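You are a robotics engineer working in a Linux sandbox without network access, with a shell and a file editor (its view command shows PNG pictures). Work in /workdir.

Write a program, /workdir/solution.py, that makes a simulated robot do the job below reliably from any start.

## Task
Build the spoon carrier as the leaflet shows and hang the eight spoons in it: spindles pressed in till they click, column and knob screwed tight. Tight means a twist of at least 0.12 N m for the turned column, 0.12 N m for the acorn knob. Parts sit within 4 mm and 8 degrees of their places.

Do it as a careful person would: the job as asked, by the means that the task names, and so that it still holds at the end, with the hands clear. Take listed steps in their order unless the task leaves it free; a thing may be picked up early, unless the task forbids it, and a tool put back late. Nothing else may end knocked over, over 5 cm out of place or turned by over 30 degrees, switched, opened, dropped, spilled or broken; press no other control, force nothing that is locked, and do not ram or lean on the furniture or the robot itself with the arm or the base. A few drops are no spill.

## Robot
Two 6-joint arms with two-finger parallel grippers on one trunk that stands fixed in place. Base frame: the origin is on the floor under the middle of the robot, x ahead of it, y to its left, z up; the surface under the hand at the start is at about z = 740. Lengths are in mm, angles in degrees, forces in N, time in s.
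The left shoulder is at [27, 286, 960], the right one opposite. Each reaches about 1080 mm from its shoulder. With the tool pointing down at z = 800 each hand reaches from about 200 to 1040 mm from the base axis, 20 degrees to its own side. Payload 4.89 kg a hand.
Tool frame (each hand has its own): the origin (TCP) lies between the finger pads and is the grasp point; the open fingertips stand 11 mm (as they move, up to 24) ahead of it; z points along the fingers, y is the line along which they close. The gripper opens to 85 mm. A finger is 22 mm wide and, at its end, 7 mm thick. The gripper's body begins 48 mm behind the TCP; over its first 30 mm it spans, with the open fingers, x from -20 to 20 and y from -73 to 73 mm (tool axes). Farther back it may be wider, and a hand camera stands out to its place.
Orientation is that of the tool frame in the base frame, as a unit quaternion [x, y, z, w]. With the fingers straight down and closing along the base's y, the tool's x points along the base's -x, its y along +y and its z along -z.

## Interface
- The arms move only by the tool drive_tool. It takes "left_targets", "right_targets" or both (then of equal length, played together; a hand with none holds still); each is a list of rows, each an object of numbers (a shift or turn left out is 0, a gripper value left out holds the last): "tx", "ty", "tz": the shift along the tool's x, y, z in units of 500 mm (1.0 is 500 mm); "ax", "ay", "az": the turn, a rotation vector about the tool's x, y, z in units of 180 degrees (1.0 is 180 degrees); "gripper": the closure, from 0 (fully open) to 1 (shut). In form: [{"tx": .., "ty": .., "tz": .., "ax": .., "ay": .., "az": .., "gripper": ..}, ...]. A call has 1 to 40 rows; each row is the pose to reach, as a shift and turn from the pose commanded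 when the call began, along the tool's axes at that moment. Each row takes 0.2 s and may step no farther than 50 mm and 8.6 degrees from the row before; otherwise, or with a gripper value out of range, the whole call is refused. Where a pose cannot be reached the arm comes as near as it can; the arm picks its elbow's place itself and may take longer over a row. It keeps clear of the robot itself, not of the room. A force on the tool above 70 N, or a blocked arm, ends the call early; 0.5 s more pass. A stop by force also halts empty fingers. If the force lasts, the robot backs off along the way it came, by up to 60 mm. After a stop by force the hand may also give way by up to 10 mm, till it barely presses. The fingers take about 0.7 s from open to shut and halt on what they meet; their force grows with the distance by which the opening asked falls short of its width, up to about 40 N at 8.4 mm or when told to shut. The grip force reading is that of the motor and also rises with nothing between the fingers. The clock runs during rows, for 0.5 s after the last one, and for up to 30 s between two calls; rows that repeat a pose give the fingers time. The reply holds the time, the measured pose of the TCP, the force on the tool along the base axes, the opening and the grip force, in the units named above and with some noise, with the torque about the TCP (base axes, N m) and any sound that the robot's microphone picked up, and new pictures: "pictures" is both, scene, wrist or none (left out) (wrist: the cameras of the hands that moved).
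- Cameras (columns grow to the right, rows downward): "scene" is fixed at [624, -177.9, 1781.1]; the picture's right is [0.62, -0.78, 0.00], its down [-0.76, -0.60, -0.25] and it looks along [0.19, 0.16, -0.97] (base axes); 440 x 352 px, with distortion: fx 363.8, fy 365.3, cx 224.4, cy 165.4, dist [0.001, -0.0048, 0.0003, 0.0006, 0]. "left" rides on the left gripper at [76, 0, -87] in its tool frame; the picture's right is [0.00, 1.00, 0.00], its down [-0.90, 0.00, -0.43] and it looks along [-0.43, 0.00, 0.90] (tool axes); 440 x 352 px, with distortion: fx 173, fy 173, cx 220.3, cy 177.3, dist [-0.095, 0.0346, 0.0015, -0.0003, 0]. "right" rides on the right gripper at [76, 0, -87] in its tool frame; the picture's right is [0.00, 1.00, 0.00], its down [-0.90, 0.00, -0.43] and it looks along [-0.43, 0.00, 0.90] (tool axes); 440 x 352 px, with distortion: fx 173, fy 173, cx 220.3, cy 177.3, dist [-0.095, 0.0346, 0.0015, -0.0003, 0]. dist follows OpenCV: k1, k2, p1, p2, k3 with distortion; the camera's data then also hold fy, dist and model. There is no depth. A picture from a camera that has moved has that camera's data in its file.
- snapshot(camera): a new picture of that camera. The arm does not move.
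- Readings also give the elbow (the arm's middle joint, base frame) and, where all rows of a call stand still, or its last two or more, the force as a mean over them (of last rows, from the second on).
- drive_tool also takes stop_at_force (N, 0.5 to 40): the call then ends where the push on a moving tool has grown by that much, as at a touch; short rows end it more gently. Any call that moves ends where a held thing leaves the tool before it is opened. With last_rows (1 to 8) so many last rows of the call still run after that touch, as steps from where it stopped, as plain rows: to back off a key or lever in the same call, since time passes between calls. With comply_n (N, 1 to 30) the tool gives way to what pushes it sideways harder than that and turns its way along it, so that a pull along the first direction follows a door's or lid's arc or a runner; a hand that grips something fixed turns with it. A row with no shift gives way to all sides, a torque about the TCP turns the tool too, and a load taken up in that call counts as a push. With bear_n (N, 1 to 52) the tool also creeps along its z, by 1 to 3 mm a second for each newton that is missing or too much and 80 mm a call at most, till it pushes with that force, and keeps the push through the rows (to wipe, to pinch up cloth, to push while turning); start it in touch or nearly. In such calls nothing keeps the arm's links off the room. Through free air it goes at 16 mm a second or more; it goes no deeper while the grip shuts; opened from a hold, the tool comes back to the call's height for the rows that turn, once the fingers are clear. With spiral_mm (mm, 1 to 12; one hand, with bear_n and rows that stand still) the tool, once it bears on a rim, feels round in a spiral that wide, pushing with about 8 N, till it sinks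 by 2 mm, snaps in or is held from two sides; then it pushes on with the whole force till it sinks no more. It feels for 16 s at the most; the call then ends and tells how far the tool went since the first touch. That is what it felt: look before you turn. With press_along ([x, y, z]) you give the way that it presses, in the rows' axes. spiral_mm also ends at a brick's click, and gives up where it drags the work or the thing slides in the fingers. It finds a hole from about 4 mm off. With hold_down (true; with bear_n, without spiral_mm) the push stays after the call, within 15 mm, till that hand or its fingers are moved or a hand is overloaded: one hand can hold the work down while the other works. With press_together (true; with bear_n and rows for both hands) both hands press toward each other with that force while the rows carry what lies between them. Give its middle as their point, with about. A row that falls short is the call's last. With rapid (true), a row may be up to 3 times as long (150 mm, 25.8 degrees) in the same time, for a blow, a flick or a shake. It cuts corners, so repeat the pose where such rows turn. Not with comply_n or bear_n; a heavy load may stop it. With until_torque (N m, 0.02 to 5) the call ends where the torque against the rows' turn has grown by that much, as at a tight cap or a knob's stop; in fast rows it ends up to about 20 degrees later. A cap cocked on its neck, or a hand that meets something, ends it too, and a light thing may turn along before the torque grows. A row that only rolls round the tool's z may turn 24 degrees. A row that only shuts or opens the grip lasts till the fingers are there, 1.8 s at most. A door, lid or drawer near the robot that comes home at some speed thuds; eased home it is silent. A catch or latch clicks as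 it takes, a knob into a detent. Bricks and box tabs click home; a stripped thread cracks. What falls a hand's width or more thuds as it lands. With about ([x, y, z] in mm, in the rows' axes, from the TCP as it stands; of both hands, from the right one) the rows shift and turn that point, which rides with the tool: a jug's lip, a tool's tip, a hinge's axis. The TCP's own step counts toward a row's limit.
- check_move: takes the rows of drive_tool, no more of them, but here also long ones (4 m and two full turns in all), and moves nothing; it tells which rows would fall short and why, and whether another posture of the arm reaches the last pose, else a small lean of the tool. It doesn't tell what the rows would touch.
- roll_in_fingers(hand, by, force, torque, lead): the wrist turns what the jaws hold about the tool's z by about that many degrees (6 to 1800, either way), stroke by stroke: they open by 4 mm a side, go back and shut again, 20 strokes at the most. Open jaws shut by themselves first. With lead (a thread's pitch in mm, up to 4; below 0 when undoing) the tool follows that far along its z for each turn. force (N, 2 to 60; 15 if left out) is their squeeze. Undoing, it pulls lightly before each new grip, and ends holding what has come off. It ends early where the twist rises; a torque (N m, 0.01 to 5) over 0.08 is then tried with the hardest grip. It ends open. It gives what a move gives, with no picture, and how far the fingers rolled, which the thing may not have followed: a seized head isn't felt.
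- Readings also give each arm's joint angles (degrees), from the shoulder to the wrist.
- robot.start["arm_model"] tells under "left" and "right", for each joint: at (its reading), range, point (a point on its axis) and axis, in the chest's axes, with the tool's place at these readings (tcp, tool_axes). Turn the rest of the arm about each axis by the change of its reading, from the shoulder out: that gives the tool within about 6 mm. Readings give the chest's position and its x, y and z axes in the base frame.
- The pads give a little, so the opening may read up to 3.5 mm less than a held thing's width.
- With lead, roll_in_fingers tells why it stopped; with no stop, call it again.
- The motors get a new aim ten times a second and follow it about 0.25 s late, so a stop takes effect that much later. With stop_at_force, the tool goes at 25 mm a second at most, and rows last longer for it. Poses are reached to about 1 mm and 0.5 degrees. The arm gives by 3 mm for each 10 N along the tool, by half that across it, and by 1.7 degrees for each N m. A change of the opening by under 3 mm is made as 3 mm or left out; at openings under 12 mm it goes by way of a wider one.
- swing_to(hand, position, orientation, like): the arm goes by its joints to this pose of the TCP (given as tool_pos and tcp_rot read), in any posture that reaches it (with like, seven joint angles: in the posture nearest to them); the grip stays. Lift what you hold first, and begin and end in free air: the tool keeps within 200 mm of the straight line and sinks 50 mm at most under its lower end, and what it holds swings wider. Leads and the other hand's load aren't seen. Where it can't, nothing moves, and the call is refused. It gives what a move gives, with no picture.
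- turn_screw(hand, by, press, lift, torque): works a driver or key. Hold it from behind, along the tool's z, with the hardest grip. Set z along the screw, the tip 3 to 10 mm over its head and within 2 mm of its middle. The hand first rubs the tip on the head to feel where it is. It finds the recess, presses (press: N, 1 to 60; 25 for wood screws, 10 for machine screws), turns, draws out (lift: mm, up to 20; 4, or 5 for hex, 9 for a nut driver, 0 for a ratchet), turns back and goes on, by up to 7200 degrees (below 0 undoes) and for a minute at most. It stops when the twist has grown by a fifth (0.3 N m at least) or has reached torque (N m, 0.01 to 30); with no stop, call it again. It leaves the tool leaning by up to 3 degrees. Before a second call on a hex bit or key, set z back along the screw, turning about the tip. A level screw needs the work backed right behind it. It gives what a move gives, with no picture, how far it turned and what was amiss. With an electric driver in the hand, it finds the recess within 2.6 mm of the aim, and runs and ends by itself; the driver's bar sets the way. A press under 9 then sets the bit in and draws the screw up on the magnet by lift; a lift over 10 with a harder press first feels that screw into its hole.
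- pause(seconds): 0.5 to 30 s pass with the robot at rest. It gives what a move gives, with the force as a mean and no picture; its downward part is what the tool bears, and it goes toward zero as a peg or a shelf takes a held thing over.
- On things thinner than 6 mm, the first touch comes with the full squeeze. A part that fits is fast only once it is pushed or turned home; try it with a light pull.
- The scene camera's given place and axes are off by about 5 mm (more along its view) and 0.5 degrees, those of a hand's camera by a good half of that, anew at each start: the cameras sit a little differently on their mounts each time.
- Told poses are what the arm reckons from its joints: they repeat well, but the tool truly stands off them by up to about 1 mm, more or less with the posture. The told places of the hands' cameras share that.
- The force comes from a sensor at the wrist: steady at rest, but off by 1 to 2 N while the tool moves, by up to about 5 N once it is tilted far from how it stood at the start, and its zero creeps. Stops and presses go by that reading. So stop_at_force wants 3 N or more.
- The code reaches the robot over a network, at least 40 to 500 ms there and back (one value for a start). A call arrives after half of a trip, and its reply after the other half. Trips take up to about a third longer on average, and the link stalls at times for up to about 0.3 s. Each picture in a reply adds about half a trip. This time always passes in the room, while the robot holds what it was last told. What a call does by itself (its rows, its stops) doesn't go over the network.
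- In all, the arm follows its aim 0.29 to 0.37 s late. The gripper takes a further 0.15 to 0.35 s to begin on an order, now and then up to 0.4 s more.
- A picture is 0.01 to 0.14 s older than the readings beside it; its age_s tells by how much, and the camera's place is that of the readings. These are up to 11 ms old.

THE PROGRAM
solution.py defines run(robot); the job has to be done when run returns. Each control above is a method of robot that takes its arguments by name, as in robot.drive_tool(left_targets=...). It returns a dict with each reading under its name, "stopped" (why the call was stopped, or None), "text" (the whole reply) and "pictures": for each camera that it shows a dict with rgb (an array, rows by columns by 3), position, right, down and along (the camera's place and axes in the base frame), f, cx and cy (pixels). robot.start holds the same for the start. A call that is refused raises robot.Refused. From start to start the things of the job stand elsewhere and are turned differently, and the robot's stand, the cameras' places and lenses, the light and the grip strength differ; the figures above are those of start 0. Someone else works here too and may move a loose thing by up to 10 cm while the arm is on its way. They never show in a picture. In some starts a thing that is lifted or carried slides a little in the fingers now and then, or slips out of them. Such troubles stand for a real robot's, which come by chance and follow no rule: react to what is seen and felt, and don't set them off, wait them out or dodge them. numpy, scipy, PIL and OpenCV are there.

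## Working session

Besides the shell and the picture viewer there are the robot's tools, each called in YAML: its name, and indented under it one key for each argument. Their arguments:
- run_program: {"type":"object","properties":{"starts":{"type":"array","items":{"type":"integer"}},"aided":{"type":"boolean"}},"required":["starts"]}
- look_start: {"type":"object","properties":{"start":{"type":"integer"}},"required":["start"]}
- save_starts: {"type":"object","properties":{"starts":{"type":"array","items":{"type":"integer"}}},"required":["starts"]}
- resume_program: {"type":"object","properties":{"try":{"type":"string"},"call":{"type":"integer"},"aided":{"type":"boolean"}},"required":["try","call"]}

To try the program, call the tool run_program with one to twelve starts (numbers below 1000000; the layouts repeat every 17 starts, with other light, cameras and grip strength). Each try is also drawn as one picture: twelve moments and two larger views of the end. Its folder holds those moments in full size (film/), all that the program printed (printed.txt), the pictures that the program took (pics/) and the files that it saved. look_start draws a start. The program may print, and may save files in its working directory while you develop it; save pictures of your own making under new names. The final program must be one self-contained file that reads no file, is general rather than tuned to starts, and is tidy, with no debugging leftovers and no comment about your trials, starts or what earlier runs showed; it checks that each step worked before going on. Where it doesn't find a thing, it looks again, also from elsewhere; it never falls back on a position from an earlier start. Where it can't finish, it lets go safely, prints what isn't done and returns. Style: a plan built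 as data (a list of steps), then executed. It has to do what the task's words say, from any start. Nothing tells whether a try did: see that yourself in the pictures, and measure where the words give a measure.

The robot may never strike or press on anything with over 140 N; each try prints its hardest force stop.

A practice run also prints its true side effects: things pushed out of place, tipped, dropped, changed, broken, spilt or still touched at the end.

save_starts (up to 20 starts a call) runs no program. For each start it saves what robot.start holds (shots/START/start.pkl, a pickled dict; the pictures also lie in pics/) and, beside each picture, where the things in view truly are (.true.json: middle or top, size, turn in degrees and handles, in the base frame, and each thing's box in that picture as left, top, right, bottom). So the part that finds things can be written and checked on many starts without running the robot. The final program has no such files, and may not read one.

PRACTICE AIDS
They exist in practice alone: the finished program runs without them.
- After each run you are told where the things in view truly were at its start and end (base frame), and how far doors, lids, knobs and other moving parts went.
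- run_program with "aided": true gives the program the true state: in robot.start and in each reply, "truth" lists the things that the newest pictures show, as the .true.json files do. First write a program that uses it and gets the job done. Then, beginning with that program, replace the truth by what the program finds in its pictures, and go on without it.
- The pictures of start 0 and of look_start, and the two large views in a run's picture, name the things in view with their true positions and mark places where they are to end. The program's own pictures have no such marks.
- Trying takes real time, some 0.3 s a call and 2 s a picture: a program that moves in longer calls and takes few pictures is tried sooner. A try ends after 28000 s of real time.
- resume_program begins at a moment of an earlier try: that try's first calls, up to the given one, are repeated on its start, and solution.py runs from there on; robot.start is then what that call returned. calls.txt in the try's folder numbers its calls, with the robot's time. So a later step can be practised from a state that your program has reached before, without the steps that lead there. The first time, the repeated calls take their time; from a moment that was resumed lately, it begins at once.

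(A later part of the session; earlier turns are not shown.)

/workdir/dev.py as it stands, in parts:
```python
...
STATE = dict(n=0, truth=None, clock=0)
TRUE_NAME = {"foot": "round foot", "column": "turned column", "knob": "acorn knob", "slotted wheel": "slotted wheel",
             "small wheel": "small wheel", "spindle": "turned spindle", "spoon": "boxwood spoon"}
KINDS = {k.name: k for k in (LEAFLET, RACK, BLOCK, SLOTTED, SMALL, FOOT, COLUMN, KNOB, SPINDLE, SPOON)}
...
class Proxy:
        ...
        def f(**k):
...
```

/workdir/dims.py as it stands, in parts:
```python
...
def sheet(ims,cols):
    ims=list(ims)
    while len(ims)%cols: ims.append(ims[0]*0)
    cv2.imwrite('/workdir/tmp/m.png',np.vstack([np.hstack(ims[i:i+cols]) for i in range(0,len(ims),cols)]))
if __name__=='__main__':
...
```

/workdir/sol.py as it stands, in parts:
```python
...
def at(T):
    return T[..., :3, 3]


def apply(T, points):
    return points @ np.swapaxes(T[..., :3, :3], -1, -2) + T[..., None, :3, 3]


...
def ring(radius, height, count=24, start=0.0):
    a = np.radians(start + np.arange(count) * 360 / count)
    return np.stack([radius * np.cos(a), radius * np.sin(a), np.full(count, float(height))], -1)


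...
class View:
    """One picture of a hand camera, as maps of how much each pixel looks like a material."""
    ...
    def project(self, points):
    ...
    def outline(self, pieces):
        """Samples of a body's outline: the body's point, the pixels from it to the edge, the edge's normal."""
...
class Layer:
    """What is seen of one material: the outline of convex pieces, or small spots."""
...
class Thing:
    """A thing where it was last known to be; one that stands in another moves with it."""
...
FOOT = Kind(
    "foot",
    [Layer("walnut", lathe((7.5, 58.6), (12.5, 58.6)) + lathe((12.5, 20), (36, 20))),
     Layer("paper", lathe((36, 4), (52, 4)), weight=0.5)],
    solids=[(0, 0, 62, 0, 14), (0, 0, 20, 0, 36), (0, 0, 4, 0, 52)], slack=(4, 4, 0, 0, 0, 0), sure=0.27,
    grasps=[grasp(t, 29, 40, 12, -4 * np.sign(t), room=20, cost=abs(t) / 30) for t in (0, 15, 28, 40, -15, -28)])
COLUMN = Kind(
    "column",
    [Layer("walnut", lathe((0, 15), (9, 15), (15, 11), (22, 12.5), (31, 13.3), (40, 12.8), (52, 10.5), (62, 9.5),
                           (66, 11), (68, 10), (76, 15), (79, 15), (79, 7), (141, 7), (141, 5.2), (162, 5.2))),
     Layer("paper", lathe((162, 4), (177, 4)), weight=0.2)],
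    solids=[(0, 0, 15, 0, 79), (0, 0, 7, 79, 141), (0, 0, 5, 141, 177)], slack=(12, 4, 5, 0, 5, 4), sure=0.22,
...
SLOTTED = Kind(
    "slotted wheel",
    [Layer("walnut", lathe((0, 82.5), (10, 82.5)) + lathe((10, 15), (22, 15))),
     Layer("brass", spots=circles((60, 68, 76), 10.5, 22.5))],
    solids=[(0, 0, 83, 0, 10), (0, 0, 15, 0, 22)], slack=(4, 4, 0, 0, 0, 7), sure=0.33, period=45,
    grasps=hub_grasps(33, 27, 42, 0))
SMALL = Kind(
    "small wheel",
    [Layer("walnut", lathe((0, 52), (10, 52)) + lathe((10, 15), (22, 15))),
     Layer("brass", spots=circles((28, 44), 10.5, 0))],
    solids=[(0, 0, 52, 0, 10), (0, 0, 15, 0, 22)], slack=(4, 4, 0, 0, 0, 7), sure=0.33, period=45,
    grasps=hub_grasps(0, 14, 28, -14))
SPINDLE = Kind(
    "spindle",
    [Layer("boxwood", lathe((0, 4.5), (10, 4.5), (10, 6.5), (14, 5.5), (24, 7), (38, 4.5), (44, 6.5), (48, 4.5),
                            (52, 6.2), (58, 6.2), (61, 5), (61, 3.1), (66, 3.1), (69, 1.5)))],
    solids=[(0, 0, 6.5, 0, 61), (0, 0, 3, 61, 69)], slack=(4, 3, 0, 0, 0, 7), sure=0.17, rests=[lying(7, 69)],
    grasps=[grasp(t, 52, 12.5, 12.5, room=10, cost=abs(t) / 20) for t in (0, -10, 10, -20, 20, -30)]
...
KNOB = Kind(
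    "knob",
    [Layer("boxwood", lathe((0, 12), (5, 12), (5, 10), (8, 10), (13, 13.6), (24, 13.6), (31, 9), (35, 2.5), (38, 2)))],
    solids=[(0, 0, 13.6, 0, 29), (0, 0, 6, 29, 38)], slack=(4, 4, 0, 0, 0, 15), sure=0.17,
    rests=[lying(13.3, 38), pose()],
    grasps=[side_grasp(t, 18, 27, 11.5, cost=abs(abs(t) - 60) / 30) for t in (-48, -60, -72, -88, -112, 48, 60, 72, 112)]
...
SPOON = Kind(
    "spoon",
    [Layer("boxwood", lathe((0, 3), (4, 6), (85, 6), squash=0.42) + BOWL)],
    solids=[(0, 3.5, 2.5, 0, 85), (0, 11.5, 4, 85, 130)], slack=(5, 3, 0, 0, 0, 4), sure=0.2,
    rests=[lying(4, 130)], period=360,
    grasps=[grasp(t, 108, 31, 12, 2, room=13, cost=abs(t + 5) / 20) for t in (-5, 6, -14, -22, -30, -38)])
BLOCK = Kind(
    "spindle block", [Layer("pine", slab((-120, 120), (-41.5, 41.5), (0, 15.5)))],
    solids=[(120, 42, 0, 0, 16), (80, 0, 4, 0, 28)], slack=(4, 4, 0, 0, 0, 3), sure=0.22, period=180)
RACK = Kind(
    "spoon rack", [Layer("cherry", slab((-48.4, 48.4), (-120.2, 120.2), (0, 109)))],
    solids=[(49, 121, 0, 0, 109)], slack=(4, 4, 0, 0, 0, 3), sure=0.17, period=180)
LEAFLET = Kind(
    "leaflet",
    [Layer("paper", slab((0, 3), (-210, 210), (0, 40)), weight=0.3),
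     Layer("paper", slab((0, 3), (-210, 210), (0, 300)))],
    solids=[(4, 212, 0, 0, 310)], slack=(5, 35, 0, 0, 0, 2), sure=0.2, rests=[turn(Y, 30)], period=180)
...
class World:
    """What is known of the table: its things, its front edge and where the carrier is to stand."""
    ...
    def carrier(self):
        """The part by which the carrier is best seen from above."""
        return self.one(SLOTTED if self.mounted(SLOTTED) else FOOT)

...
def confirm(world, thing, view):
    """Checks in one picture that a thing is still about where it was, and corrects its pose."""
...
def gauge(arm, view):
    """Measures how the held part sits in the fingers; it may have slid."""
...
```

```bash
cd /workdir && for s in 35 36 39 43 48; do echo == $s; grep -E "roll_|until_torque" runs/025_start$s/log.txt | head -14 | sed -E "s/\{'by.*25\}//; s/; the commanded pose.*//; s/\(left hand\)//" | cut -c1-200; done
```

```text
== 35
  69 215s l roll_   [690.8 -17.2 926.6] lean1 F [0.9 0.1 0.1] Tz-0.02 gap 21.7 rolled 720.0
  70 268s l roll_   [691.8 -17.7 924.4] lean1 F [-0.1  0.4  0.5] Tz0.02 gap 21.3 rolled 720.0
  71 282s l roll_   [691.4 -17.4 924.4] lean1 F [-0.8 -0.2  0.2] Tz0.00 gap 21.3 STOP the twist at the wrist rose to the torque asked for rolled 14.0
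  73 285s l drive 12 {'until_torque': 0.2} [691.4 -17.4 924.4] lean1 F [-0.1 -0.2  0.3] Tz-0.05 gap 13.7 STOP stopped in row 3 : the torque grew by the amount asked
  74 297s l roll_   [691.3 -17.3 924.6] lean1 F [-0.4  0.   0.2] Tz0.00 gap 21.3 STOP the twist at the wrist rose to the torque asked for rolled 1.0
  76 300s l drive 12 {'until_torque': 0.2} [691.3 -17.4 924.6] lean1 F [-0.2 -0.2  0.1] Tz-0.03 gap 13.7 STOP stopped in row 3 : the torque grew by the amount asked
  77 315s l roll_   [690.4 -17.3 924.3] lean1 F [ 0.3  0.3 -0.1] Tz0.01 gap 21.3 STOP the twist at the wrist rose to the torque asked for rolled 27.0
  79 321s l drive 12 {'until_torque': 0.2} [689.9 -17.2 924.3] lean1 F [-0.8  0.2 -0.1] Tz0.09 gap 14.1
  87 400s l roll_   [689.2 -14.  923.3] lean1 F [-0.1 -0.2  0.3] Tz0.02 gap 21.3 rolled 387.0
  88 430s l roll_   [686.  -13.3 920.3] lean1 F [-2.1 -1.1  0.3] Tz0.00 gap 0.0 STOP the grip shut on nothing rolled 111.0
  90 435s l drive 12 {'until_torque': 0.2} [685.8 -12.5 921.4] lean0 F [-0.9  1.9 -0.3] Tz0.03 gap 0.0 STOP stopped in row 9 : the held thing left the tool
  91 437s l roll_   [685.5 -12.  921.1] lean0 F [-1.   1.5 -0.6] Tz0.03 gap 0.0 STOP the jaws are shut, and hold nothing rolled 0.0
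  93 442s l drive 12 {'until_torque': 0.2} [685.6 -11.6 921.4] lean0 F [-0.7  2.2  1.1] Tz0.05 gap 0.0
  94 444s l roll_   [685.3 -11.1 921.1] lean0 F [-0.8  1.7  0.1] Tz0.04 gap 0.0 STOP the jaws are shut, and hold nothing rolled 0.0
== 36
  105 231s l roll_   [692.   23.2 926.5] lean1 F [1.2 0.3 0.2] Tz0.00 gap 21.6 rolled 720.0
  106 291s l roll_   [692.7  22.2 923.5] lean1 F [ 0.7 -0.4  1.4] Tz-0.01 gap 21.1 STOP the twist at the wrist rose to the torque asked for rolled 700.0
  108 293s l drive 12 {'until_torque': 0.2} [692.7  22.2 923.5] lean1 F [ 1.3 -0.7  0.9] Tz-0.12 gap 13.9 STOP stopped in row 3 : the torque grew by the amount asked
  109 305s l roll_   [692.6  22.1 923.5] lean1 F [ 1.  -0.2  0.8] Tz0.01 gap 21.1 STOP the twist at the wrist rose to the torque asked for rolled 0.0
  111 308s l drive 12 {'until_torque': 0.2} [692.6  22.1 923.5] lean1 F [1.6 0.1 0. ] Tz-0.08 gap 13.7 STOP stopped in row 3 : the torque grew by the amount asked
  112 320s l roll_   [692.6  22.1 923.5] lean1 F [ 0.8 -0.6  1. ] Tz0.00 gap 20.4 STOP the twist at the wrist rose to the torque asked for rolled 0.0
  114 322s l drive 12 {'until_torque': 0.2} [692.6  22.1 923.6] lean1 F [0.9 0.2 0.5] Tz-0.11 gap 13.9 STOP stopped in row 3 : the torque grew by the amount asked
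  115 336s l roll_   [692.5  22.1 923.6] lean1 F [ 0.8 -0.8  0.6] Tz-0.01 gap 21.1 STOP the twist at the wrist rose to the torque asked for rolled 19.0
  117 339s l drive 12 {'until_torque': 0.2} [692.5  22.1 923.6] lean1 F [ 1.1 -0.1  1.1] Tz-0.10 gap 13.7 STOP stopped in row 3 : the torque grew by the amount asked
  125 360s l roll_   [693.3  21.6 923.2] lean0 F [1.2 0.1 1.2] Tz0.00 gap 21.1 STOP the twist at the wrist rose to the torque asked for rolled 0.0
  127 363s l drive 12 {'until_torque': 0.2} [693.4  21.6 923.2] lean0 F [ 1.1 -0.3  1.7] Tz-0.07 gap 13.7 STOP stopped in row 3 : the torque grew by the amount asked
  128 375s l roll_   [693.4  21.5 923.2] lean0 F [ 1.  -0.4  0.7] Tz0.02 gap 21.1 STOP the twist at the wrist rose to the torque asked for rolled 0.0
  130 377s l drive 12 {'until_torque': 0.2} [693.4  21.5 923.2] lean0 F [0.5 0.3 1.7] Tz-0.08 gap 13.7 STOP stopped in row 3 : the torque grew by the amount asked
  131 389s l roll_   [693.5  21.3 923.3] lean0 F [1.1 0.1 0.3] Tz0.00 gap 20.4 STOP the twist at the wrist rose to the torque asked for rolled 0.0
== 39
  173 355s l roll_   [693.7  14.1 927.7] lean1 F [ 0.1 -0.4  0.4] Tz0.03 gap 21.3 rolled 720.0
  174 417s l roll_   [693.5  14.2 925.7] lean1 F [ 0.7 -0.6  0.2] Tz0.02 gap 21.7 STOP the twist at the wrist rose to the torque asked for rolled 700.0
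  176 422s l drive 12 {'until_torque': 0.2} [693.5  14.3 925.7] lean1 F [0.6 0.4 0.7] Tz0.06 gap 13.6
  177 486s l roll_   [693.1  14.  924.7] lean2 F [ 0.6 -0.2  0.7] Tz0.01 gap 21.3 STOP the twist at the wrist rose to the torque asked for rolled 365.0
  179 492s l drive 12 {'until_torque': 0.2} [693.   14.9 924.3] lean1 F [1.4 0.2 0.9] Tz0.05 gap 14.0
  180 521s l roll_   [691.2  16.9 924.4] lean2 F [ 0.4 -0.2  0.8] Tz0.03 gap 21.3 STOP the twist at the wrist rose to the torque asked for rolled 163.0
  182 524s l drive 12 {'until_torque': 0.2} [690.4  16.  924.3] lean2 F [ 0.  -0.8  0.4] Tz-0.02 gap 13.6 STOP stopped in row 5 : the torque grew by the amount asked
  183 595s l roll_   [684.7  19.8 921. ] lean2 F [0.5 0.2 0.5] Tz0.02 gap 20.3 rolled 562.0
  191 672s l roll_   [685.5  13.5 920.5] lean1 F [-0.1 -0.7  0.7] Tz0.01 gap 21.7 rolled 720.0
  192 742s l roll_   [687.7  10.6 921.4] lean1 F [ 0.3 -0.1  1.3] Tz0.02 gap 21.3 rolled 525.0
  193 814s l roll_   [684.7   4.6 919.5] lean1 F [ 0.5 -0.7  1.5] Tz0.02 gap 21.3 rolled 415.0
  194 848s l roll_   [684.5  -1.9 918.5] lean1 F [ 1.6 -2.6  1.1] Tz0.00 gap 0.0 STOP the grip shut on nothing rolled 170.0
  196 852s l drive 12 {'until_torque': 0.2} [683.7  -2.7 918.8] lean0 F [-0.3 -3.5  2. ] Tz0.00 gap 0.0
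  197 854s l roll_   [683.5  -3.9 918.8] lean1 F [-0.2 -3.1  0.3] Tz0.00 gap 0.0 STOP the jaws are shut, and hold nothing rolled 0.0
== 43
  85 216s l roll_   [682.4  88.4 927.5] lean0 F [ 0.4 -0.1 -1.4] Tz-0.01 gap 21.6 rolled 720.0
  86 278s l roll_   [682.   88.1 925.3] lean1 F [ 0.4  0.4 -0.4] Tz0.00 gap 21.6 STOP it turns too hard, or the strokes slip, at about 0.17 N m rolled 690.0
  88 283s l drive 12 {'until_torque': 0.2} [682.   88.2 925.2] lean1 F [0.4 0.3 0.1] Tz0.02 gap 14.0
  89 354s l roll_   [690.7  88.  923.2] lean0 F [ 2.7 -0.3 -0.4] Tz-0.03 gap 0.0 STOP the grip shut on nothing rolled 629.0
  91 358s l drive 12 {'until_torque': 0.2} [690.3  87.3 922.7] lean0 F [ 1.4 -1.9 -0.7] Tz-0.02 gap 0.0
  92 360s l roll_   [690.9  86.2 922.7] lean0 F [ 1.3 -1.4 -1.1] Tz0.00 gap 0.0 STOP the jaws are shut, and hold nothing rolled 0.0
  94 364s l drive 12 {'until_torque': 0.2} [691.2  86.1 922.8] lean0 F [ 0.8  0.4 -0.1] Tz-0.02 gap 0.0
  95 366s l roll_   [691.2  86.1 922.8] lean0 F [ 0.6  0.7 -0.2] Tz-0.02 gap 0.0 STOP the jaws are shut, and hold nothing rolled 0.0
  97 370s l drive 12 {'until_torque': 0.2} [690.9  86.1 923. ] lean0 F [-0.1 -2.5  0.1] Tz0.00 gap 0.0
  105 438s l roll_   [680.8 102.5 921.9] lean0 F [0.6 0.7 0. ] Tz-0.03 gap 21.6 STOP it turns too hard, or the strokes slip, at about 0.16 N m rolled 337.0
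  107 442s l drive 12 {'until_torque': 0.2} [680.1 102.8 921.9] lean0 F [-1.4  0.2  0.4] Tz0.01 gap 13.6
  108 473s l roll_   [678.2 105.5 921.9] lean1 F [0.6 0.2 0.5] Tz-0.03 gap 21.2 STOP it turns too hard, or the strokes slip, at about 0.18 N m rolled 153.0
  110 478s l drive 12 {'until_torque': 0.2} [679.7 106.4 922.6] lean0 F [2.8 3.1 1.6] Tz0.05 gap 12.8
  111 503s l roll_   [677.2 109.3 920.4] lean1 F [-0.5  2.1  0.4] Tz-0.03 gap 0.0 STOP the grip shut on nothing rolled 42.0
== 48
  179 357s l roll_   [683.3  95.  928.1] lean1 F [ 0.1  0.1 -0.1] Tz-0.01 gap 21.1 rolled 720.0
  180 420s l roll_   [684.4  94.7 926. ] lean1 F [-0.2  0.2  0. ] Tz-0.01 gap 21.1 rolled 720.0
  181 473s l roll_   [692.5  93.4 925.5] lean1 F [ 0.3 -0.1 -0.4] Tz-0.04 gap 21.1 STOP it turns too hard, or the strokes slip, at about 0.18 N m rolled 423.0
  183 479s l drive 12 {'until_torque': 0.2} [693.6  93.1 926.3] lean1 F [3.8 0.9 1.5] Tz0.06 gap 12.7
  184 494s l roll_   [698.6  96.9 922.8] lean1 F [ 2.6  0.4 -0.1] Tz0.00 gap 0.0 STOP the grip shut on nothing rolled 8.0
  186 498s l drive 12 {'until_torque': 0.2} [698.9  96.9 923.7] lean1 F [ 2.6  0.  -0.2] Tz0.02 gap 0.0
  187 501s l roll_   [699.5  96.9 923.3] lean1 F [ 2.4 -0.2 -0.3] Tz0.02 gap 0.0 STOP the jaws are shut, and hold nothing rolled 0.0
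  189 505s l drive 12 {'until_torque': 0.2} [699.9  96.9 923.3] lean0 F [ 2.8 -0.4  2.1] Tz0.03 gap 0.0
  198 536s l roll_   [687.8  83.3 920.8] lean0 F [ 0.5 -0.3  0.2] Tz-0.02 gap 21.1 STOP the twist at the wrist rose to the torque asked for rolled 27.0
  200 540s l drive 12 {'until_torque': 0.2} [687.8  83.4 920.8] lean0 F [ 0.1 -0.3  0.2] Tz0.06 gap 13.9
  201 600s l roll_   [687.8  83.3 919.8] lean0 F [-0.2  0.1 -0.1] Tz-0.01 gap 21.6 rolled 720.0
  202 672s l roll_   [687.9  82.9 919. ] lean0 F [ 0.2  0.  -0.4] Tz0.00 gap 21.1 STOP the twist at the wrist rose to the torque asked for rolled 361.0
  204 678s l drive 12 {'until_torque': 0.2} [688.   83.1 919. ] lean0 F [ 0.7 -0.2  0.2] Tz0.09 gap 13.9
  205 739s l roll_   [687.6  83.7 918.3] lean0 F [ 0.1 -0.1 -0.1] Tz-0.01 gap 21.1 STOP the twist at the wrist rose to the torque asked for rolled 421.0
```

```bash
cd /workdir && grep -vE "^  " runs/025_start36/log.txt | cut -c1-170 | grep -v TWIST
```

```text
STEP 0 find the parts call 0 cpu 0
STEP 1 set the foot where both hands reach it call 20 cpu 10
FIND foot 0.54 moved [0.3 0.5 0. ] 0.0deg err [-0.6  0.6  0. ] tilt 0/0
PICK foot right grasp 0 [ 711.4 -193.4  766. ] -> [692.  24. 740.] None
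CONFIRM foot [0.56] moved [-0.4  0.6  0. ] 0.0deg err [-1.   1.2  0. ] tilt 0/0
GAUGE foot [0.52, 0.52] moved [-0.4  1.5 -0.5] 1.1deg err [-0.5  0.9 -0.5] tilt 1/0
GAUGE foot [0.01, 0.02] moved [0. 0. 0.] 0.0deg err [-10.1  77.4  41.1] tilt 0/0
TROUBLE the foot slipped out of the fingers < set_foot carry place line arrive drive call
FIND foot 0.56 moved [  6.7 -74.9   0. ] 0.0deg err [-1.8  1.3  0. ] tilt 0/0
FIND foot 0.49 moved [ 0.4 -0.2  0. ] 0.0deg err [-1.4  1.1  0. ] tilt 0/0
PICK foot right grasp 0 [699.6 -51.9 766. ] -> [692.  24. 740.] None
CONFIRM foot [0.59] moved [-0.  0.  0.] 0.0deg err [-1.4  1.1  0. ] tilt 0/0
GAUGE foot [0.51, 0.5] moved [ 0.2  1.4 -0.6] 0.8deg err [-0.4  0.7 -0.3] tilt 0/0
GAUGE foot [0.55, 0.55] moved [ 0.2  0.4 -0.5] 0.5deg err [-0.9  0.8 -0.9] tilt 0/0
LOWER left -0.8
STEP 2 screw the column tight onto the foot call 60 cpu 12
FIND foot 0.44 moved [ 2.1 -1.2  0. ] 30.1deg err [ 1.5 -0.2  0. ] tilt 0/0
FIND column 0.45 moved [0.6 1.5 0.8] 0.6deg err [1.3 0.2 0.8] tilt 89/90
PICK column left grasp 1 [644.3 275.2 755.8] -> [694.5  22.8 781. ] foot
CONFIRM column [0.43] moved [-1.4 -0.6  0. ] 0.0deg err [-0.1 -0.4  0.8] tilt 89/90
GAUGE column [0.43, 0.43] moved [ 0.1  0.3 -1.3] 0.2deg err [ 0.5  0.5 -0.9] tilt 89/90
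GAUGE column [0.41, 0.42] moved [ 2.6  0.4 -0.9] 1.1deg err [ 3.2  0.1 -0.6] tilt 1/1
LOWER left 8.9
GAUGE column [0.36, 0.36] moved [ 0.8 -0.5  0.7] 0.6deg err [4.2 0.3 0. ] tilt 0/1
LOWER left 9.1
FIND foot 0.38 moved [-0.  -0.1  0. ] 0.0deg err [ 1.5 -0.2  0. ] tilt 0/0
GAUGE column [0.41, 0.43] moved [ 1.  -0.2 -0.1] 0.6deg err [ 6.6 -0.8 -0.6] tilt 1/2
LOWER left 0.0
CONFIRM foot [0.28] moved [-0.8  0.5  0. ] 0.0deg err [0.7 0.2 0. ] tilt 0/0
TROUBLE the column didn't get tight < _run_module_as_main _run_code <module> run attempt screw_on
CONFIRM foot [0.27] moved [-0.5 -1.2  0. ] 0.0deg err [1.2 0.1 0. ] tilt 0/0
TROUBLE the column didn't get tight < _run_module_as_main _run_code <module> run attempt screw_on
CONFIRM foot [0.28] moved [-0.2 -0.3  0. ] 0.0deg err [ 0.9 -0.2  0. ] tilt 0/0
TROUBLE the column didn't get tight < _run_module_as_main _run_code <module> run attempt screw_on
CONFIRM foot [0.28] moved [0.1 0.4 0. ] 0.0deg err [ 1.  -0.8  0. ] tilt 0/0
TROUBLE the column didn't get tight < _run_module_as_main _run_code <module> run attempt screw_on
CONFIRM foot [0.27] moved [0.  1.4 0. ] 0.0deg err [ 1.1 -0.4  0. ] tilt 0/0
TROUBLE the column didn't get tight < _run_module_as_main _run_code <module> run attempt screw_on
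CONFIRM foot [0.27] moved [0.1 0.5 0. ] 0.0deg err [1.1 0.1 0. ] tilt 0/0
STEP 3 slide the slotted wheel onto the column call 226 cpu 16
FIND foot 0.28 moved [-1.6  0.8  0. ] 0.0deg err [-0.5  0.9  0. ] tilt 0/0
FIND slotted wheel 0.91 moved [0.4 2.2 0. ] 0.1deg err [1.2 0.6 0. ] tilt 0/0 dyaw 0.3
PICK slotted wheel left grasp 0 [719.2 458.6 751. ] -> [691.5  24.9 855. ] foot
TROUBLE the slotted wheel isn't where it was < attempt mount carry pick2 pick confirm
CONFIRM slotted wheel [0.05] moved [0. 0. 0.] 0.0deg err [ -1.8 -84.4   0. ] tilt 0/0 dyaw -1.7
FIND slotted wheel 0.92 moved [ 2.9 84.6  0. ] 2.3deg err [1.1 0.2 0. ] tilt 0/0 dyaw 0.7
FIND foot 0.28 moved [-0.1  0.   0. ] 0.0deg err [-0.6  0.9  0. ] tilt 0/0
FIND slotted wheel 0.92 moved [-0.2 -0.4  0. ] 0.0deg err [ 0.8 -0.2  0. ] tilt 0/0 dyaw 0.7
PICK slotted wheel left grasp 0 [721.8 542.8 751. ] -> [691.4  24.9 855. ] foot
CONFIRM slotted wheel [0.93] moved [-0.3  0.3  0. ] 0.1deg err [0.5 0.1 0. ] tilt 0/0 dyaw 0.7
GAUGE slotted wheel [0.98, 0.98] moved [0.1 0.  0.4] 0.2deg err [0.7 0.1 0.5] tilt 0/0 dyaw 0.7
GAUGE slotted wheel [0.95, 0.95] moved [-0.3 -0.2  0.2] 0.4deg err [0.2 0.5 0.9] tilt 0/0 dyaw 0.6
LOWER left -0.2
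STEP 4 press in spindle 1 call 327 cpu 20
PICK spindle left grasp 0 [858.  300.9 781.5] -> [729.8   9.  857. ] slotted wheel
CONFIRM spindle block [0.48] moved [2.2 1.5 0. ] 0.2deg kid err [1.7 1.4 0.5] tilt 0/0
GAUGE spindle [0.59, 0.6] moved [-3.8  1.1 -1. ] 4.6deg err [-2.2  0.6 -1. ] tilt 5/0
CONFIRM slotted wheel [0.79] moved [ 1.2 -0.1  0. ] 0.2deg err [ 0.7 -0.2  1. ] tilt 0/0 dyaw 0.2
LOWER left -2.5
STEP 5 press in spindle 2 call 345 cpu 21
PICK spindle left grasp 0 [858.1 264.5 781.5] -> [708.7 -13.5 857. ] slotted wheel
CONFIRM spindle block [0.4] moved [ 0.4 -2.1  0. ] 0.0deg kid err [ 2.1 -0.6  0.5] tilt 0/0
GAUGE spindle [0.56, 0.56] moved [ 1.4  1.7 -0.6] 2.5deg err [-20.5 -21.   79.1] tilt 3/0
CONFIRM slotted wheel [0.81] moved [-0.1 -0.4  0. ] 0.3deg err [ 0.6 -0.7  1. ] tilt 0/0 dyaw -0.1
LOWER left 2.4
STEP 6 press in spindle 3 call 363 cpu 22
PICK spindle left grasp 0 [864.1 376.4 781.5] -> [731.   40.1 857. ] slotted wheel
CONFIRM spindle block [0.47] moved [0.6 2.4 0. ] 0.1deg kid err [2.8 1.7 0.5] tilt 0/0
GAUGE spindle [0.48, 0.48] moved [-2.  -0.9 -0.7] 2.4deg err [-0.   1.5 -0.6] tilt 2/1
CONFIRM slotted wheel [0.78] moved [0.1 1.  0. ] 0.2deg err [0.7 0.3 1. ] tilt 0/0 dyaw 0.7
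LOWER left 4.4
GAUGE spindle [0.42, 0.43] moved [-0.2  0.2 -0.3] 0.8deg err [-0.7  1.8 -0.5] tilt 1/2
CONFIRM slotted wheel [0.81] moved [-0.3 -0.3  0. ] 0.3deg err [ 0.4 -0.1  1. ] tilt 0/0 dyaw 0.4
LOWER left 5.2
GAUGE spindle [0.44, 0.45] moved [-0.1 -0.2 -0.3] 0.2deg err [-1.2  1.  -1.2] tilt 0/2
CONFIRM slotted wheel [0.71] moved [-0.1  0.2  0. ] 0.6deg err [0.3 0.1 1. ] tilt 0/0 dyaw -0.2
LOWER left 4.9
GAUGE spindle [0.41, 0.41] moved [-0.  -0.1 -0.2] 0.3deg err [-0.6  0.8 -0.7] tilt 0/2
CONFIRM slotted wheel [0.77] moved [ 0.2 -0.5  0. ] 0.2deg err [ 0.5 -0.4  1. ] tilt 0/0 dyaw -0.0
LOWER left 3.6
STEP 7 press in spindle 4 call 400 cpu 23
PICK spindle left grasp 0 [906.7 376.6 781.5] -> [675.9 -13.4 857. ] slotted wheel
CONFIRM spindle block [0.41] moved [-1.9 -0.2  0. ] 0.1deg kid err [44.8 37.5  0.5] tilt 0/0
GAUGE spindle [0.6, 0.6] moved [-0.9  0.9 -0.4] 1.1deg err [-54.2 -20.6  76.5] tilt 1/0
CONFIRM slotted wheel [0.7] moved [-0.3 -0.5  0. ] 0.1deg err [0.3 0.1 1. ] tilt 0/0 dyaw -0.1
LOWER left 5.7
GAUGE spindle [0.56, 0.55] moved [ 0.3 -0.1 -0.1] 0.9deg err [-52.9 -21.6  78.9] tilt 1/0
CONFIRM slotted wheel [0.76] moved [-0.2  0.3  0. ] 0.1deg err [0.  0.4 1. ] tilt 0/0 dyaw -0.2
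LOWER left 5.4
GAUGE spindle [0.55, 0.55] moved [ 0.7  0.1 -0.1] 0.3deg err [-54.1 -22.1  79.4] tilt 0/0
CONFIRM slotted wheel [0.73] moved [0.8 0.1 0. ] 0.3deg err [ 0.8 -0.5  1. ] tilt 0/0 dyaw 0.1
LOWER left 5.4
GAUGE spindle [0.57, 0.57] moved [-0.7 -0.2 -0.1] 0.5deg err [-54.2 -21.8  79. ] tilt 1/0
CONFIRM slotted wheel [0.77] moved [-0.6 -0.1  0. ] 0.2deg err [ 0.3 -0.6  1. ] tilt 0/0 dyaw 0.4
LOWER left 2.6
STEP 8 press in spindle 5 call 436 cpu 24
PICK spindle left grasp 0 [861.1 340.5 781.5] -> [708.6  62.6 857. ] slotted wheel
CONFIRM spindle block [0.42] moved [ 3.  -1.3  0. ] 0.1deg kid err [4.1 0.1 0.5] tilt 0/0
GAUGE spindle [0.59, 0.58] moved [-0.8  3.7 -0.7] 1.9deg err [ 0.7 -0.8 -0.7] tilt 2/1
CONFIRM slotted wheel [0.71] moved [1.4 0.8 0. ] 1.5deg err [1.7 0.2 1. ] tilt 0/0 dyaw -0.1
LOWER left 5.8
GAUGE spindle [0.5, 0.52] moved [ 0.1  0.7 -0.1] 1.2deg err [ 0.4  0.1 -0.9] tilt 1/1
CONFIRM slotted wheel [0.63] moved [-0.2 -0.4  0. ] 0.3deg err [ 1.5 -0.3  1. ] tilt 0/0 dyaw -0.4
LOWER left 2.8
STEP 9 press in spindle 6 call 460 cpu 25
PICK spindle left grasp 0 [904.4 299.2 781.5] -> [655.3   8.5 857. ] slotted wheel
CONFIRM spindle block [0.43] moved [-3.1  0.6  0. ] 0.1deg kid err [ 195.   276.8 -108.5] tilt 0/0
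GAUGE spindle [0.52, 0.51] moved [-0.8  1.2 -0.5] 3.1deg err [-53.8 -52.   78.3] tilt 3/0
CONFIRM slotted wheel [0.73] moved [-1.2 -1.2  0. ] 1.5deg err [ 0.4 -0.4  1. ] tilt 0/0 dyaw 0.1
LOWER left -1.0
STEP 10 press in spindle 7 call 478 cpu 26
PICK spindle left grasp 0 [903.  337.8 781.5] -> [677.1  62.2 857. ] slotted wheel
CONFIRM spindle block [0.48] moved [ 1.1 -0.8  0. ] 0.2deg kid err [ 195.2  275.  -108.5] tilt 0/0
GAUGE spindle [0.45, 0.45] moved [-1.5  1.  -0.6] 3.0deg err [-32.5   0.5  79.7] tilt 3/0
CONFIRM slotted wheel [0.66] moved [1.4 1.4 0. ] 0.7deg err [0.7 1.  1. ] tilt 0/0 dyaw -0.2
LOWER left 2.9
STEP 11 press in spindle 8 call 496 cpu 26
PICK spindle left grasp 1 [900.8 261.1 781.5] -> [655.4  41.  857. ] slotted wheel
CONFIRM spindle block [0.35] moved [ 1.9 -0.4  0. ] 0.4deg kid err [ 192.1  199.6 -108.5] tilt 0/0
GAUGE spindle [0.52, 0.52] moved [-4.2 -4.2 -1.3] 3.8deg err [-60.  -23.7  77.6] tilt 4/0
CONFIRM slotted wheel [0.57] moved [-1.  -0.7  0. ] 2.2deg err [0.7 0.3 1. ] tilt 0/0 dyaw -0.4
LOWER left 4.6
GAUGE spindle [0.45, 0.45] moved [-2.5 -2.1  0.3] 4.8deg err [-57.5 -21.2  79.9] tilt 5/0
CONFIRM slotted wheel [0.58] moved [0.3 0.5 0. ] 0.9deg err [-0.   0.8  1. ] tilt 0/0 dyaw 0.5
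LOWER left 4.4
GAUGE spindle [0.45, 0.45] moved [2.  1.7 0.1] 4.0deg err [-52.5 -17.4  79.5] tilt 4/0
CONFIRM slotted wheel [0.63] moved [ 0.4 -0.4  0. ] 0.1deg err [0.3 0.4 1. ] tilt 0/0 dyaw 0.4
LOWER left 4.7
GAUGE spindle [0.39, 0.43] moved [-1.9 -1.7  0.1] 3.0deg err [-55.6 -21.9  79.9] tilt 3/0
CONFIRM slotted wheel [0.61] moved [-0.4  0.1  0. ] 0.3deg err [-0.1  0.6  1. ] tilt 0/0 dyaw 0.1
LOWER left 4.5
GAUGE spindle [0.47, 0.48] moved [2.  2.4 0.2] 3.9deg err [-51.8 -16.5  79.9] tilt 4/0
CONFIRM slotted wheel [0.63] moved [0.3 0.1 0. ] 0.0deg err [0.2 0.6 1. ] tilt 0/0 dyaw 0.2
LOWER left 4.6
GAUGE spindle [0.38, 0.45] moved [0.6 0.3 0.2] 0.2deg err [-53.5 -19.   79.7] tilt 0/0
CONFIRM slotted wheel [0.6] moved [-0.3  0.   0. ] 0.1deg err [-0.1  0.7  1. ] tilt 0/0 dyaw 0.3
LOWER left 4.4
GAUGE spindle [0.37, 0.43] moved [-0.5 -1.1  0.2] 2.2deg err [-55.7 -19.9  79.4] tilt 2/0
CONFIRM slotted wheel [0.62] moved [ 0.1 -0.3  0. ] 0.1deg err [-0.   0.4  1. ] tilt 0/0 dyaw 0.3
LOWER left 4.9
GAUGE spindle [0.39, 0.4] moved [-2.2 -1.6 -0.5] 1.5deg err [-56.7 -21.8  78.7] tilt 2/0
CONFIRM slotted wheel [0.67] moved [ 0.3 -0.3  0. ] 0.6deg err [0.3 0.1 1. ] tilt 0/0 dyaw -0.3
LOWER left 4.6
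GAUGE spindle [0.42, 0.42] moved [-1.3 -0.9  0.2] 2.3deg err [-55.4 -20.1  79.5] tilt 2/0
CONFIRM slotted wheel [0.63] moved [-0.   0.5  0. ] 0.1deg err [0.3 0.6 1. ] tilt 0/0 dyaw -0.2
LOWER left 7.6
GAUGE spindle [0.43, 0.43] moved [-0.1 -0.5 -0.1] 0.9deg err [-54.3 -19.1  79.4] tilt 1/0
CONFIRM slotted wheel [0.7] moved [-0.2 -0.2  0. ] 0.1deg err [0.1 0.4 1. ] tilt 0/0 dyaw -0.1
LOWER left 4.7
GAUGE spindle [0.48, 0.48] moved [1.1 0.9 0.1] 1.5deg err [-53.7 -18.5  78.8] tilt 2/0
CONFIRM slotted wheel [0.68] moved [ 0.2 -0.   0. ] 0.1deg err [0.2 0.4 1. ] tilt 0/0 dyaw -0.0
LOWER left 4.6
GAUGE spindle [0.46, 0.46] moved [-1.2 -1.1 -0.1] 2.5deg err [-55.4 -20.9  80.1] tilt 3/0
CONFIRM slotted wheel [0.67] moved [-0.2  0.   0. ] 0.0deg err [-0.   0.4  1. ] tilt 0/0 dyaw -0.0
LOWER left 4.0
TROUBLE the spindle didn't click < _run_module_as_main _run_code <module> run attempt press_in_spindle
TROUBLE the spindle didn't click < _run_module_as_main _run_code <module> run attempt press_in_spindle
TROUBLE no free way was found < _run_code <module> run attempt press_in_spindle travel route
TROUBLE no free way was found < _run_code <module> run attempt press_in_spindle travel route
TROUBLE no free way was found < _run_code <module> run attempt press_in_spindle travel route
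TROUBLE no free way was found < _run_code <module> run attempt press_in_spindle travel route
TROUBLE no free way was found < <module> run let_go clear_hands use travel route
NOT DONE
```

```bash
cd /workdir && grep -E "stop_at_force': 4|LOWER|bear_n|STEP" runs/025_start36/log.txt | sed -n '12,200p' | sed -E "s/; the commanded pose.*//; s/\(left hand\)//; s/: the force on the tool changed by as much as was asked//" | cut -c1-170; grep -A12 "didn't click" runs/025_start36/log.txt | head -30 | cut -c1-200
```

```text
STEP 3 slide the slotted wheel onto the column call 226 cpu 16
  324 934s l drive 21 {'stop_at_force': 4} [695.5  28.6 933.4] lean33 F [ 2.   0.7 -0.3] Tz-0.11 gap 30.0
  325 937s l drive 15 {'stop_at_force': 4} [695.6  28.8 892.3] lean34 F [2.5 1.2 1.9] Tz-0.12 gap 30.0 STOP stopped in row 14 
LOWER left -0.2
STEP 4 press in spindle 1 call 327 cpu 20
  338 961s l drive 13 {'stop_at_force': 4} [736.1   7.4 919.8] lean4 F [ 0.6 -0.8  3.4] Tz0.00 gap 12.0 STOP stopped in row 13 
LOWER left -2.5
  344 970s l drive 7 {'bear_n': 24} [733.8   8.  946.2] lean1 F [ 5.6 -2.4 23.6] Tz-0.01 gap 0.0 HEARD snap
STEP 5 press in spindle 2 call 345 cpu 21
  356 993s l drive 13 {'stop_at_force': 4} [707.  -16.4 924.9] lean3 F [ 1.4 -0.7  1.9] Tz0.00 gap 12.4 STOP stopped in row 12 
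LOWER left 2.4
  362 1002s l drive 7 {'bear_n': 24} [709.4 -14.4 946.2] lean0 F [ 2.5 -2.2 23.7] Tz-0.01 gap 0.0 HEARD snap
STEP 6 press in spindle 3 call 363 cpu 22
  375 1028s l drive 13 {'stop_at_force': 4} [733.   43.3 927.3] lean2 F [ 0.  -0.6  2.8] Tz-0.02 gap 12.0 STOP stopped in row 11 
LOWER left 4.4
  381 1037s l drive 13 {'stop_at_force': 4} [732.9  43.1 928.4] lean3 F [ 1.1 -0.5  2.8] Tz-0.02 gap 12.0 STOP stopped in row 10 
LOWER left 5.2
  387 1046s l drive 13 {'stop_at_force': 4} [734.2  42.7 928.4] lean3 F [ 0.3 -1.4  2.3] Tz-0.01 gap 12.0 STOP stopped in row 10 
LOWER left 4.9
  393 1056s l drive 13 {'stop_at_force': 4} [733.3  44.3 927.3] lean3 F [ 0.  -0.4  2.7] Tz-0.02 gap 12.0 STOP stopped in row 11 
LOWER left 3.6
  399 1064s l drive 7 {'bear_n': 24} [734.   40.1 945.9] lean1 F [ 5.8  1.3 23.1] Tz0.00 gap 0.0 HEARD snap
STEP 7 press in spindle 4 call 400 cpu 23
  411 1087s l drive 13 {'stop_at_force': 4} [676.7 -14.5 927.1] lean1 F [ 0.7 -0.4  3.1] Tz-0.01 gap 12.0 STOP stopped in row 10 
LOWER left 5.7
  417 1096s l drive 13 {'stop_at_force': 4} [676.8 -13.6 926.9] lean2 F [0.6 0.2 2.8] Tz0.00 gap 12.0 STOP stopped in row 10 
LOWER left 5.4
  423 1105s l drive 13 {'stop_at_force': 4} [678.5 -13.9 927. ] lean2 F [ 1.  -0.3  3. ] Tz0.00 gap 12.0 STOP stopped in row 10 
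LOWER left 5.4
  429 1115s l drive 13 {'stop_at_force': 4} [677.5 -11.8 924.3] lean2 F [ 1.  -0.5  0.8] Tz-0.02 gap 12.0 STOP stopped in row 12 
LOWER left 2.6
  435 1124s l drive 7 {'bear_n': 24} [676.  -15.8 945.8] lean1 F [-2.1 -4.8 24.5] Tz0.00 gap 0.0 HEARD snap
STEP 8 press in spindle 5 call 436 cpu 24
  447 1146s l drive 13 {'stop_at_force': 4} [709.5  60.3 928.1] lean2 F [ 0.2 -1.6  2. ] Tz0.01 gap 12.4 STOP stopped in row 10 
LOWER left 5.8
  453 1155s l drive 13 {'stop_at_force': 4} [708.4  57.8 925.2] lean3 F [-0.1 -1.4  2. ] Tz0.03 gap 12.4 STOP stopped in row 11 
LOWER left 2.8
  459 1164s l drive 7 {'bear_n': 24} [710.7  64.  946.1] lean1 F [ 1.7  3.2 22. ] Tz-0.02 gap 0.0 HEARD snap
STEP 9 press in spindle 6 call 460 cpu 25
  471 1188s l drive 13 {'stop_at_force': 4} [656.7   7.4 921. ] lean3 F [ 1.1 -0.8  3.6] Tz0.00 gap 12.0 STOP stopped in row 13 
LOWER left -1.0
  477 1197s l drive 7 {'bear_n': 24} [653.    6.3 946.1] lean0 F [-6.2 -2.7 24.9] Tz0.02 gap 0.0 HEARD snap
STEP 10 press in spindle 7 call 478 cpu 26
  489 1220s l drive 13 {'stop_at_force': 4} [680.1  59.8 925. ] lean3 F [ 1.1 -3.1  1. ] Tz0.00 gap 12.4 STOP stopped in row 11 
LOWER left 2.9
  495 1229s l drive 7 {'bear_n': 24} [678.5  64.7 946.1] lean1 F [-1.7  4.7 22.1] Tz-0.03 gap 0.0 HEARD snap
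STEP 11 press in spindle 8 call 496 cpu 26
  507 1251s l drive 13 {'stop_at_force': 4} [656.5  43.6 926.8] lean13 F [ 0.  -1.5  3.3] Tz0.06 gap 12.4 STOP stopped in row 11 
LOWER left 4.6
  513 1260s l drive 13 {'stop_at_force': 4} [657.1  42.8 926.5] lean18 F [ 0.  -1.2  3.3] Tz0.09 gap 12.4 STOP stopped in row 11 
LOWER left 4.4
  519 1270s l drive 13 {'stop_at_force': 4} [658.4  43.2 926.7] lean14 F [ 1.1 -1.1  3.5] Tz0.09 gap 12.4 STOP stopped in row 11 
LOWER left 4.7
  525 1279s l drive 13 {'stop_at_force': 4} [657.7  45.6 926.6] lean17 F [ 0.5 -1.1  2.9] Tz0.08 gap 12.4 STOP stopped in row 10 
LOWER left 4.5
  531 1288s l drive 13 {'stop_at_force': 4} [655.8  44.1 926.4] lean13 F [ 0.2 -1.1  3.4] Tz0.05 gap 12.4 STOP stopped in row 10 
LOWER left 4.6
  537 1297s l drive 13 {'stop_at_force': 4} [654.4  42.3 926. ] lean13 F [ 0.3 -1.2  3.2] Tz0.06 gap 12.4 STOP stopped in row 10 
LOWER left 4.4
  543 1306s l drive 13 {'stop_at_force': 4} [654.2  40.9 926.3] lean15 F [ 0.1 -1.5  3.2] Tz0.08 gap 12.4 STOP stopped in row 10 
LOWER left 4.9
  549 1315s l drive 13 {'stop_at_force': 4} [659.   42.3 926.6] lean17 F [ 0.1 -1.   2.7] Tz0.08 gap 12.4 STOP stopped in row 11 
LOWER left 4.6
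  555 1324s l drive 13 {'stop_at_force': 4} [661.5  44.9 929.6] lean19 F [-1.1 -1.3  4. ] Tz0.04 gap 12.4 STOP stopped in row 9 
LOWER left 7.6
  561 1333s l drive 13 {'stop_at_force': 4} [660.1  47.4 926.8] lean19 F [ 0.3 -1.4  3.6] Tz0.10 gap 12.4 STOP stopped in row 11 
LOWER left 4.7
  567 1342s l drive 13 {'stop_at_force': 4} [657.1  46.6 926.6] lean18 F [-0.4 -1.3  3.3] Tz0.08 gap 12.4 STOP stopped in row 10 
LOWER left 4.6
  573 1352s l drive 13 {'stop_at_force': 4} [654.6  44.5 926.2] lean21 F [-0.3 -1.3  3.3] Tz0.09 gap 12.4 STOP stopped in row 11 
LOWER left 4.0
  579 1362s l drive 7 {'bear_n': 24} [655.4  41.6 924.3] lean0 F [ 0.9 -1.1  2.2] Tz0.02 gap 0.0
  580 1364s l drive 7 {'bear_n': 34} [655.9  40.7 899.9] lean1 F [-1.6  0.3 31.3] Tz0.00 gap 0.0
  581 1366s l drive 7 {'bear_n': 44} [656.9  40.  899.7] lean1 F [-3.1 -0.2 42.9] Tz-0.10 gap 0.0
  582 1368s l drive 7 {'bear_n': 50} [657.1  39.8 899.3] lean1 F [-3.8 -0.8 50. ] Tz-0.11 gap 0.0
  587 1378s l drive 7 {'bear_n': 24} [656.   41.3 924.1] lean0 F [-0.1 -0.2  2.3] Tz0.01 gap 0.0
  588 1380s l drive 7 {'bear_n': 34} [656.4  40.5 899.8] lean1 F [-1.6  0.8 30.8] Tz-0.02 gap 0.0
  589 1382s l drive 7 {'bear_n': 44} [657.7  39.3 899.5] lean1 F [-1.4 -2.5 42.7] Tz-0.11 gap 0.0
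  590 1384s l drive 7 {'bear_n': 50} [657.7  39.2 899.4] lean1 F [-1.1 -0.6 50.2] Tz-0.06 gap 0.0
TROUBLE the spindle didn't click < _run_module_as_main _run_code <module> run attempt press_in_spindle
  584 1374s l drive 15  [655.4  41.6 974.6] lean0 F [ 0.4 -0.6  2. ] Tz0.00 gap 0.0
  585 1375s l drive 1  [655.3  41.6 975. ] lean0 F [ 0.1 -0.7  2.2] Tz-0.02 gap 0.0
  586 1376s l drive 2  [655.3  41.4 955.5] lean0 F [ 0.5 -0.9  2.2] Tz-0.01 gap 0.0
  587 1378s l drive 7 {'bear_n': 24} [656.   41.3 924.1] lean0 F [-0.1 -0.2  2.3] Tz0.01 gap 0.0
  588 1380s l drive 7 {'bear_n': 34} [656.4  40.5 899.8] lean1 F [-1.6  0.8 30.8] Tz-0.02 gap 0.0
  589 1382s l drive 7 {'bear_n': 44} [657.7  39.3 899.5] lean1 F [-1.4 -2.5 42.7] Tz-0.11 gap 0.0
  590 1384s l drive 7 {'bear_n': 50} [657.7  39.2 899.4] lean1 F [-1.1 -0.6 50.2] Tz-0.06 gap 0.0
  591 1386s l drive 4  [656.2  40.7 921.3] lean0 F [ 0.6 -0.8  1.5] Tz-0.02 gap 0.0
TROUBLE the spindle didn't click < _run_module_as_main _run_code <module> run attempt press_in_spindle
TROUBLE no free way was found < _run_code <module> run attempt press_in_spindle travel route
TROUBLE no free way was found < _run_code <module> run attempt press_in_spindle travel route
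TROUBLE no free way was found < _run_code <module> run attempt press_in_spindle travel route
TROUBLE no free way was found < _run_code <module> run attempt press_in_spindle travel route
TROUBLE no free way was found < <module> run let_go clear_hands use travel route
NOT DONE
```

View /workdir/runs/025_start36/film.png

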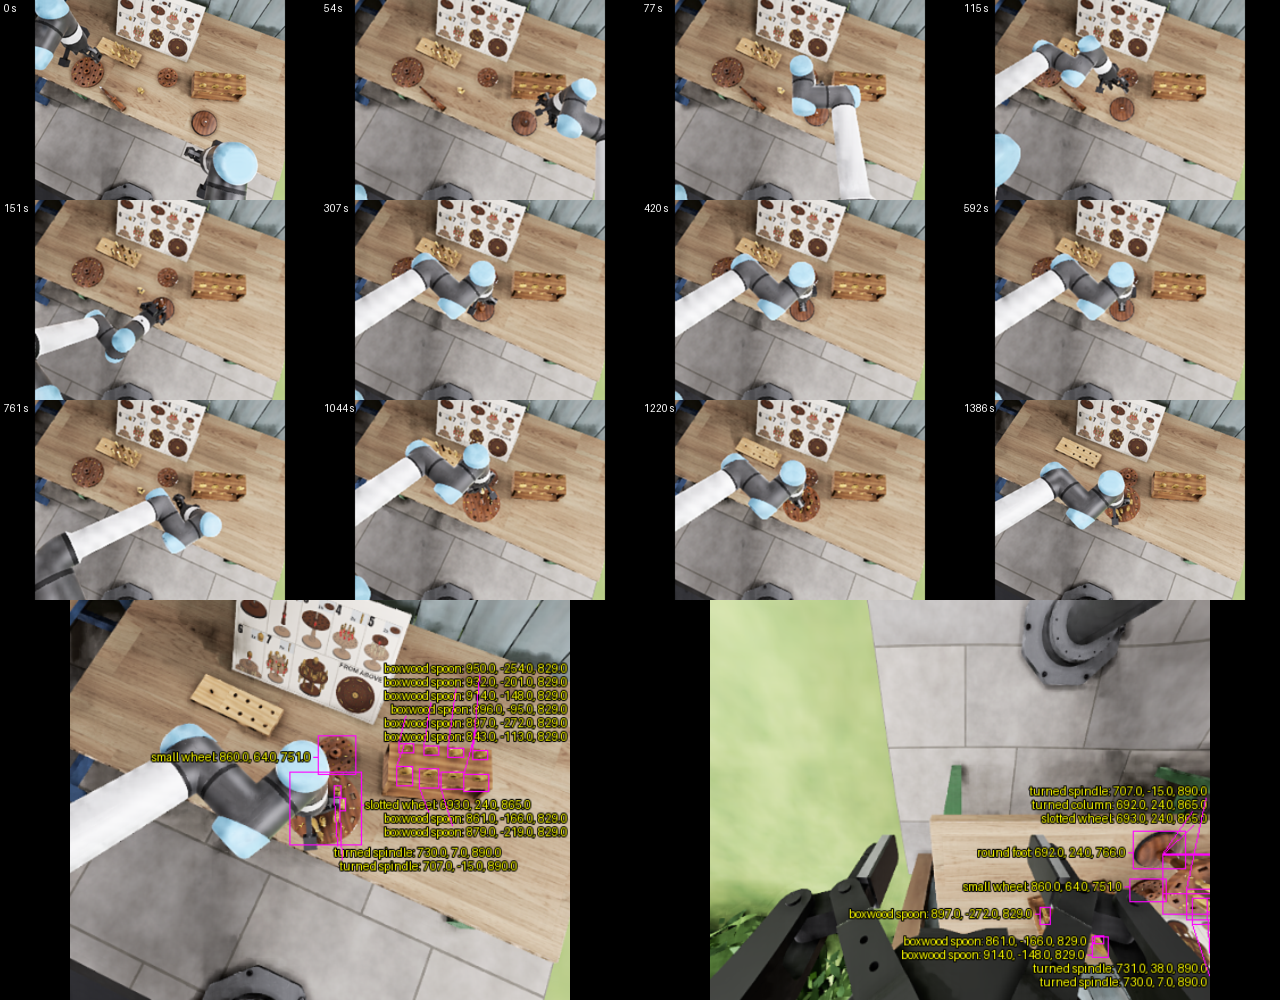

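```bash
cd /workdir && cat > vw.py <<'EOF'
import sol,pickle,glob,sys,os
from sol import *
np.set_printoptions(precision=1,suppress=True,linewidth=170)
KINDS={k.name:k for k in (LEAFLET,RACK,BLOCK,SLOTTED,SMALL,FOOT,COLUMN,KNOB,SPINDLE,SPOON)}
TRUE_NAME = {"foot": "round foot", "column": "turned column", "knob": "acorn knob", "slotted wheel": "slotted wheel","small wheel": "small wheel", "spindle": "turned spindle", "spoon": "boxwood spoon"}
class A:
    def __init__(s,name,T,gap,world): s.name,s.pose,s.gap,s.world=name,T,gap,world
    @property
    def held(s): return next((t for t in s.world.things if t.holder is s),None)
def rd(run): return glob.glob(f'/workdir/runs/*{run}')[-1] if not os.path.isdir(run) else run
def calls(run): return [int(f[-8:-4]) for f in sorted(glob.glob(rd(run)+'/v*.pkl'))]
def load(run,n):
    d=pickle.load(open(f'{rd(run)}/v{n:04d}.pkl','rb'));pic=dict(d['pic'],rgb=cv2.imdecode(d['png'],1))
    v=View(pic,d['tool'],d['gap'],d['trim'],d['colour']);w=World();w.front,w.site=d['world']['front'],d['world']['site']
    arm=A(d['hand'],d['tool'],d['gap'],w)
    w.things=[Thing(KINDS[t[0]],t[1],None,t[3],t[4]) for t in d['world']['things']]
    for th,t in zip(w.things,d['world']['things']): th.holder=None if t[2] is None else arm if isinstance(t[2],str) else w.things[t[2]]
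    tr=d['truth'];v.truth=(tr['things'] if isinstance(tr,dict) else tr) or []
    return v,w,arm
def draw(v,items,centre,half=60,k=4,text=''):
    im=cv2.resize(v.picture['rgb'][...,::-1],None,fx=k,fy=k,interpolation=cv2.INTER_CUBIC)
    for (layers,T),col in zip(items,[(255,255,0),(255,0,255),(0,255,0),(0,0,255)]*9):
        for L in layers:
            if L.pieces: P,o,n=v.outline([apply(T,p) for p in L.pieces]);uv=v.project(P)+o
            else: uv=v.project(apply(T,L.spots))
            for u in ((uv+.5)*k-.5).round().astype(int): cv2.circle(im,tuple(map(int,u)),1,col,-1)
    c=(v.project(np.array(centre,float))*k).astype(int).clip(0,(440*k,352*k))
    im=np.pad(im,((half*k,)*2,(half*k,)*2,(0,0)))[c[1]:c[1]+2*half*k,c[0]:c[0]+2*half*k].copy()
    cv2.putText(im,str(text),(3,14),0,.5,(255,255,255));return im
def sheet(ims,cols):
    ims=list(ims)
    while len(ims)%cols: ims.append(ims[0]*0)
    cv2.imwrite('/workdir/tmp/m.png',np.vstack([np.hstack(ims[i:i+cols]) for i in range(0,len(ims),cols)]))
EOF
grep -n -B1 "GAUGE spindle" runs/025_start36/log.txt | grep look | awk '{print $2}' | tr '\n' ' '
cat > u1.py <<'EOF'
from vw import *
ims=[]
for n in (335,372,408,444,504,510,516,570):
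    v,w,a=load('025_start36',n);p=a.held;gauge(a,v);confirm(w,w.carrier(),v)
    ims.append(draw(v,[(p.kind.layers,p.pose),(SLOTTED.layers[1:]+[Layer('x',spots=ring(41.5,10,8,22.5))],w.carrier().pose)],at(p.pose),45,4,n))
sheet(ims,4)
EOF
python u1.py
```

```text
335 353 372 378 384 390 408 414 420 426 444 450 468 486 504 510 516 522 528 534 540 546 552 558 564 570 
```

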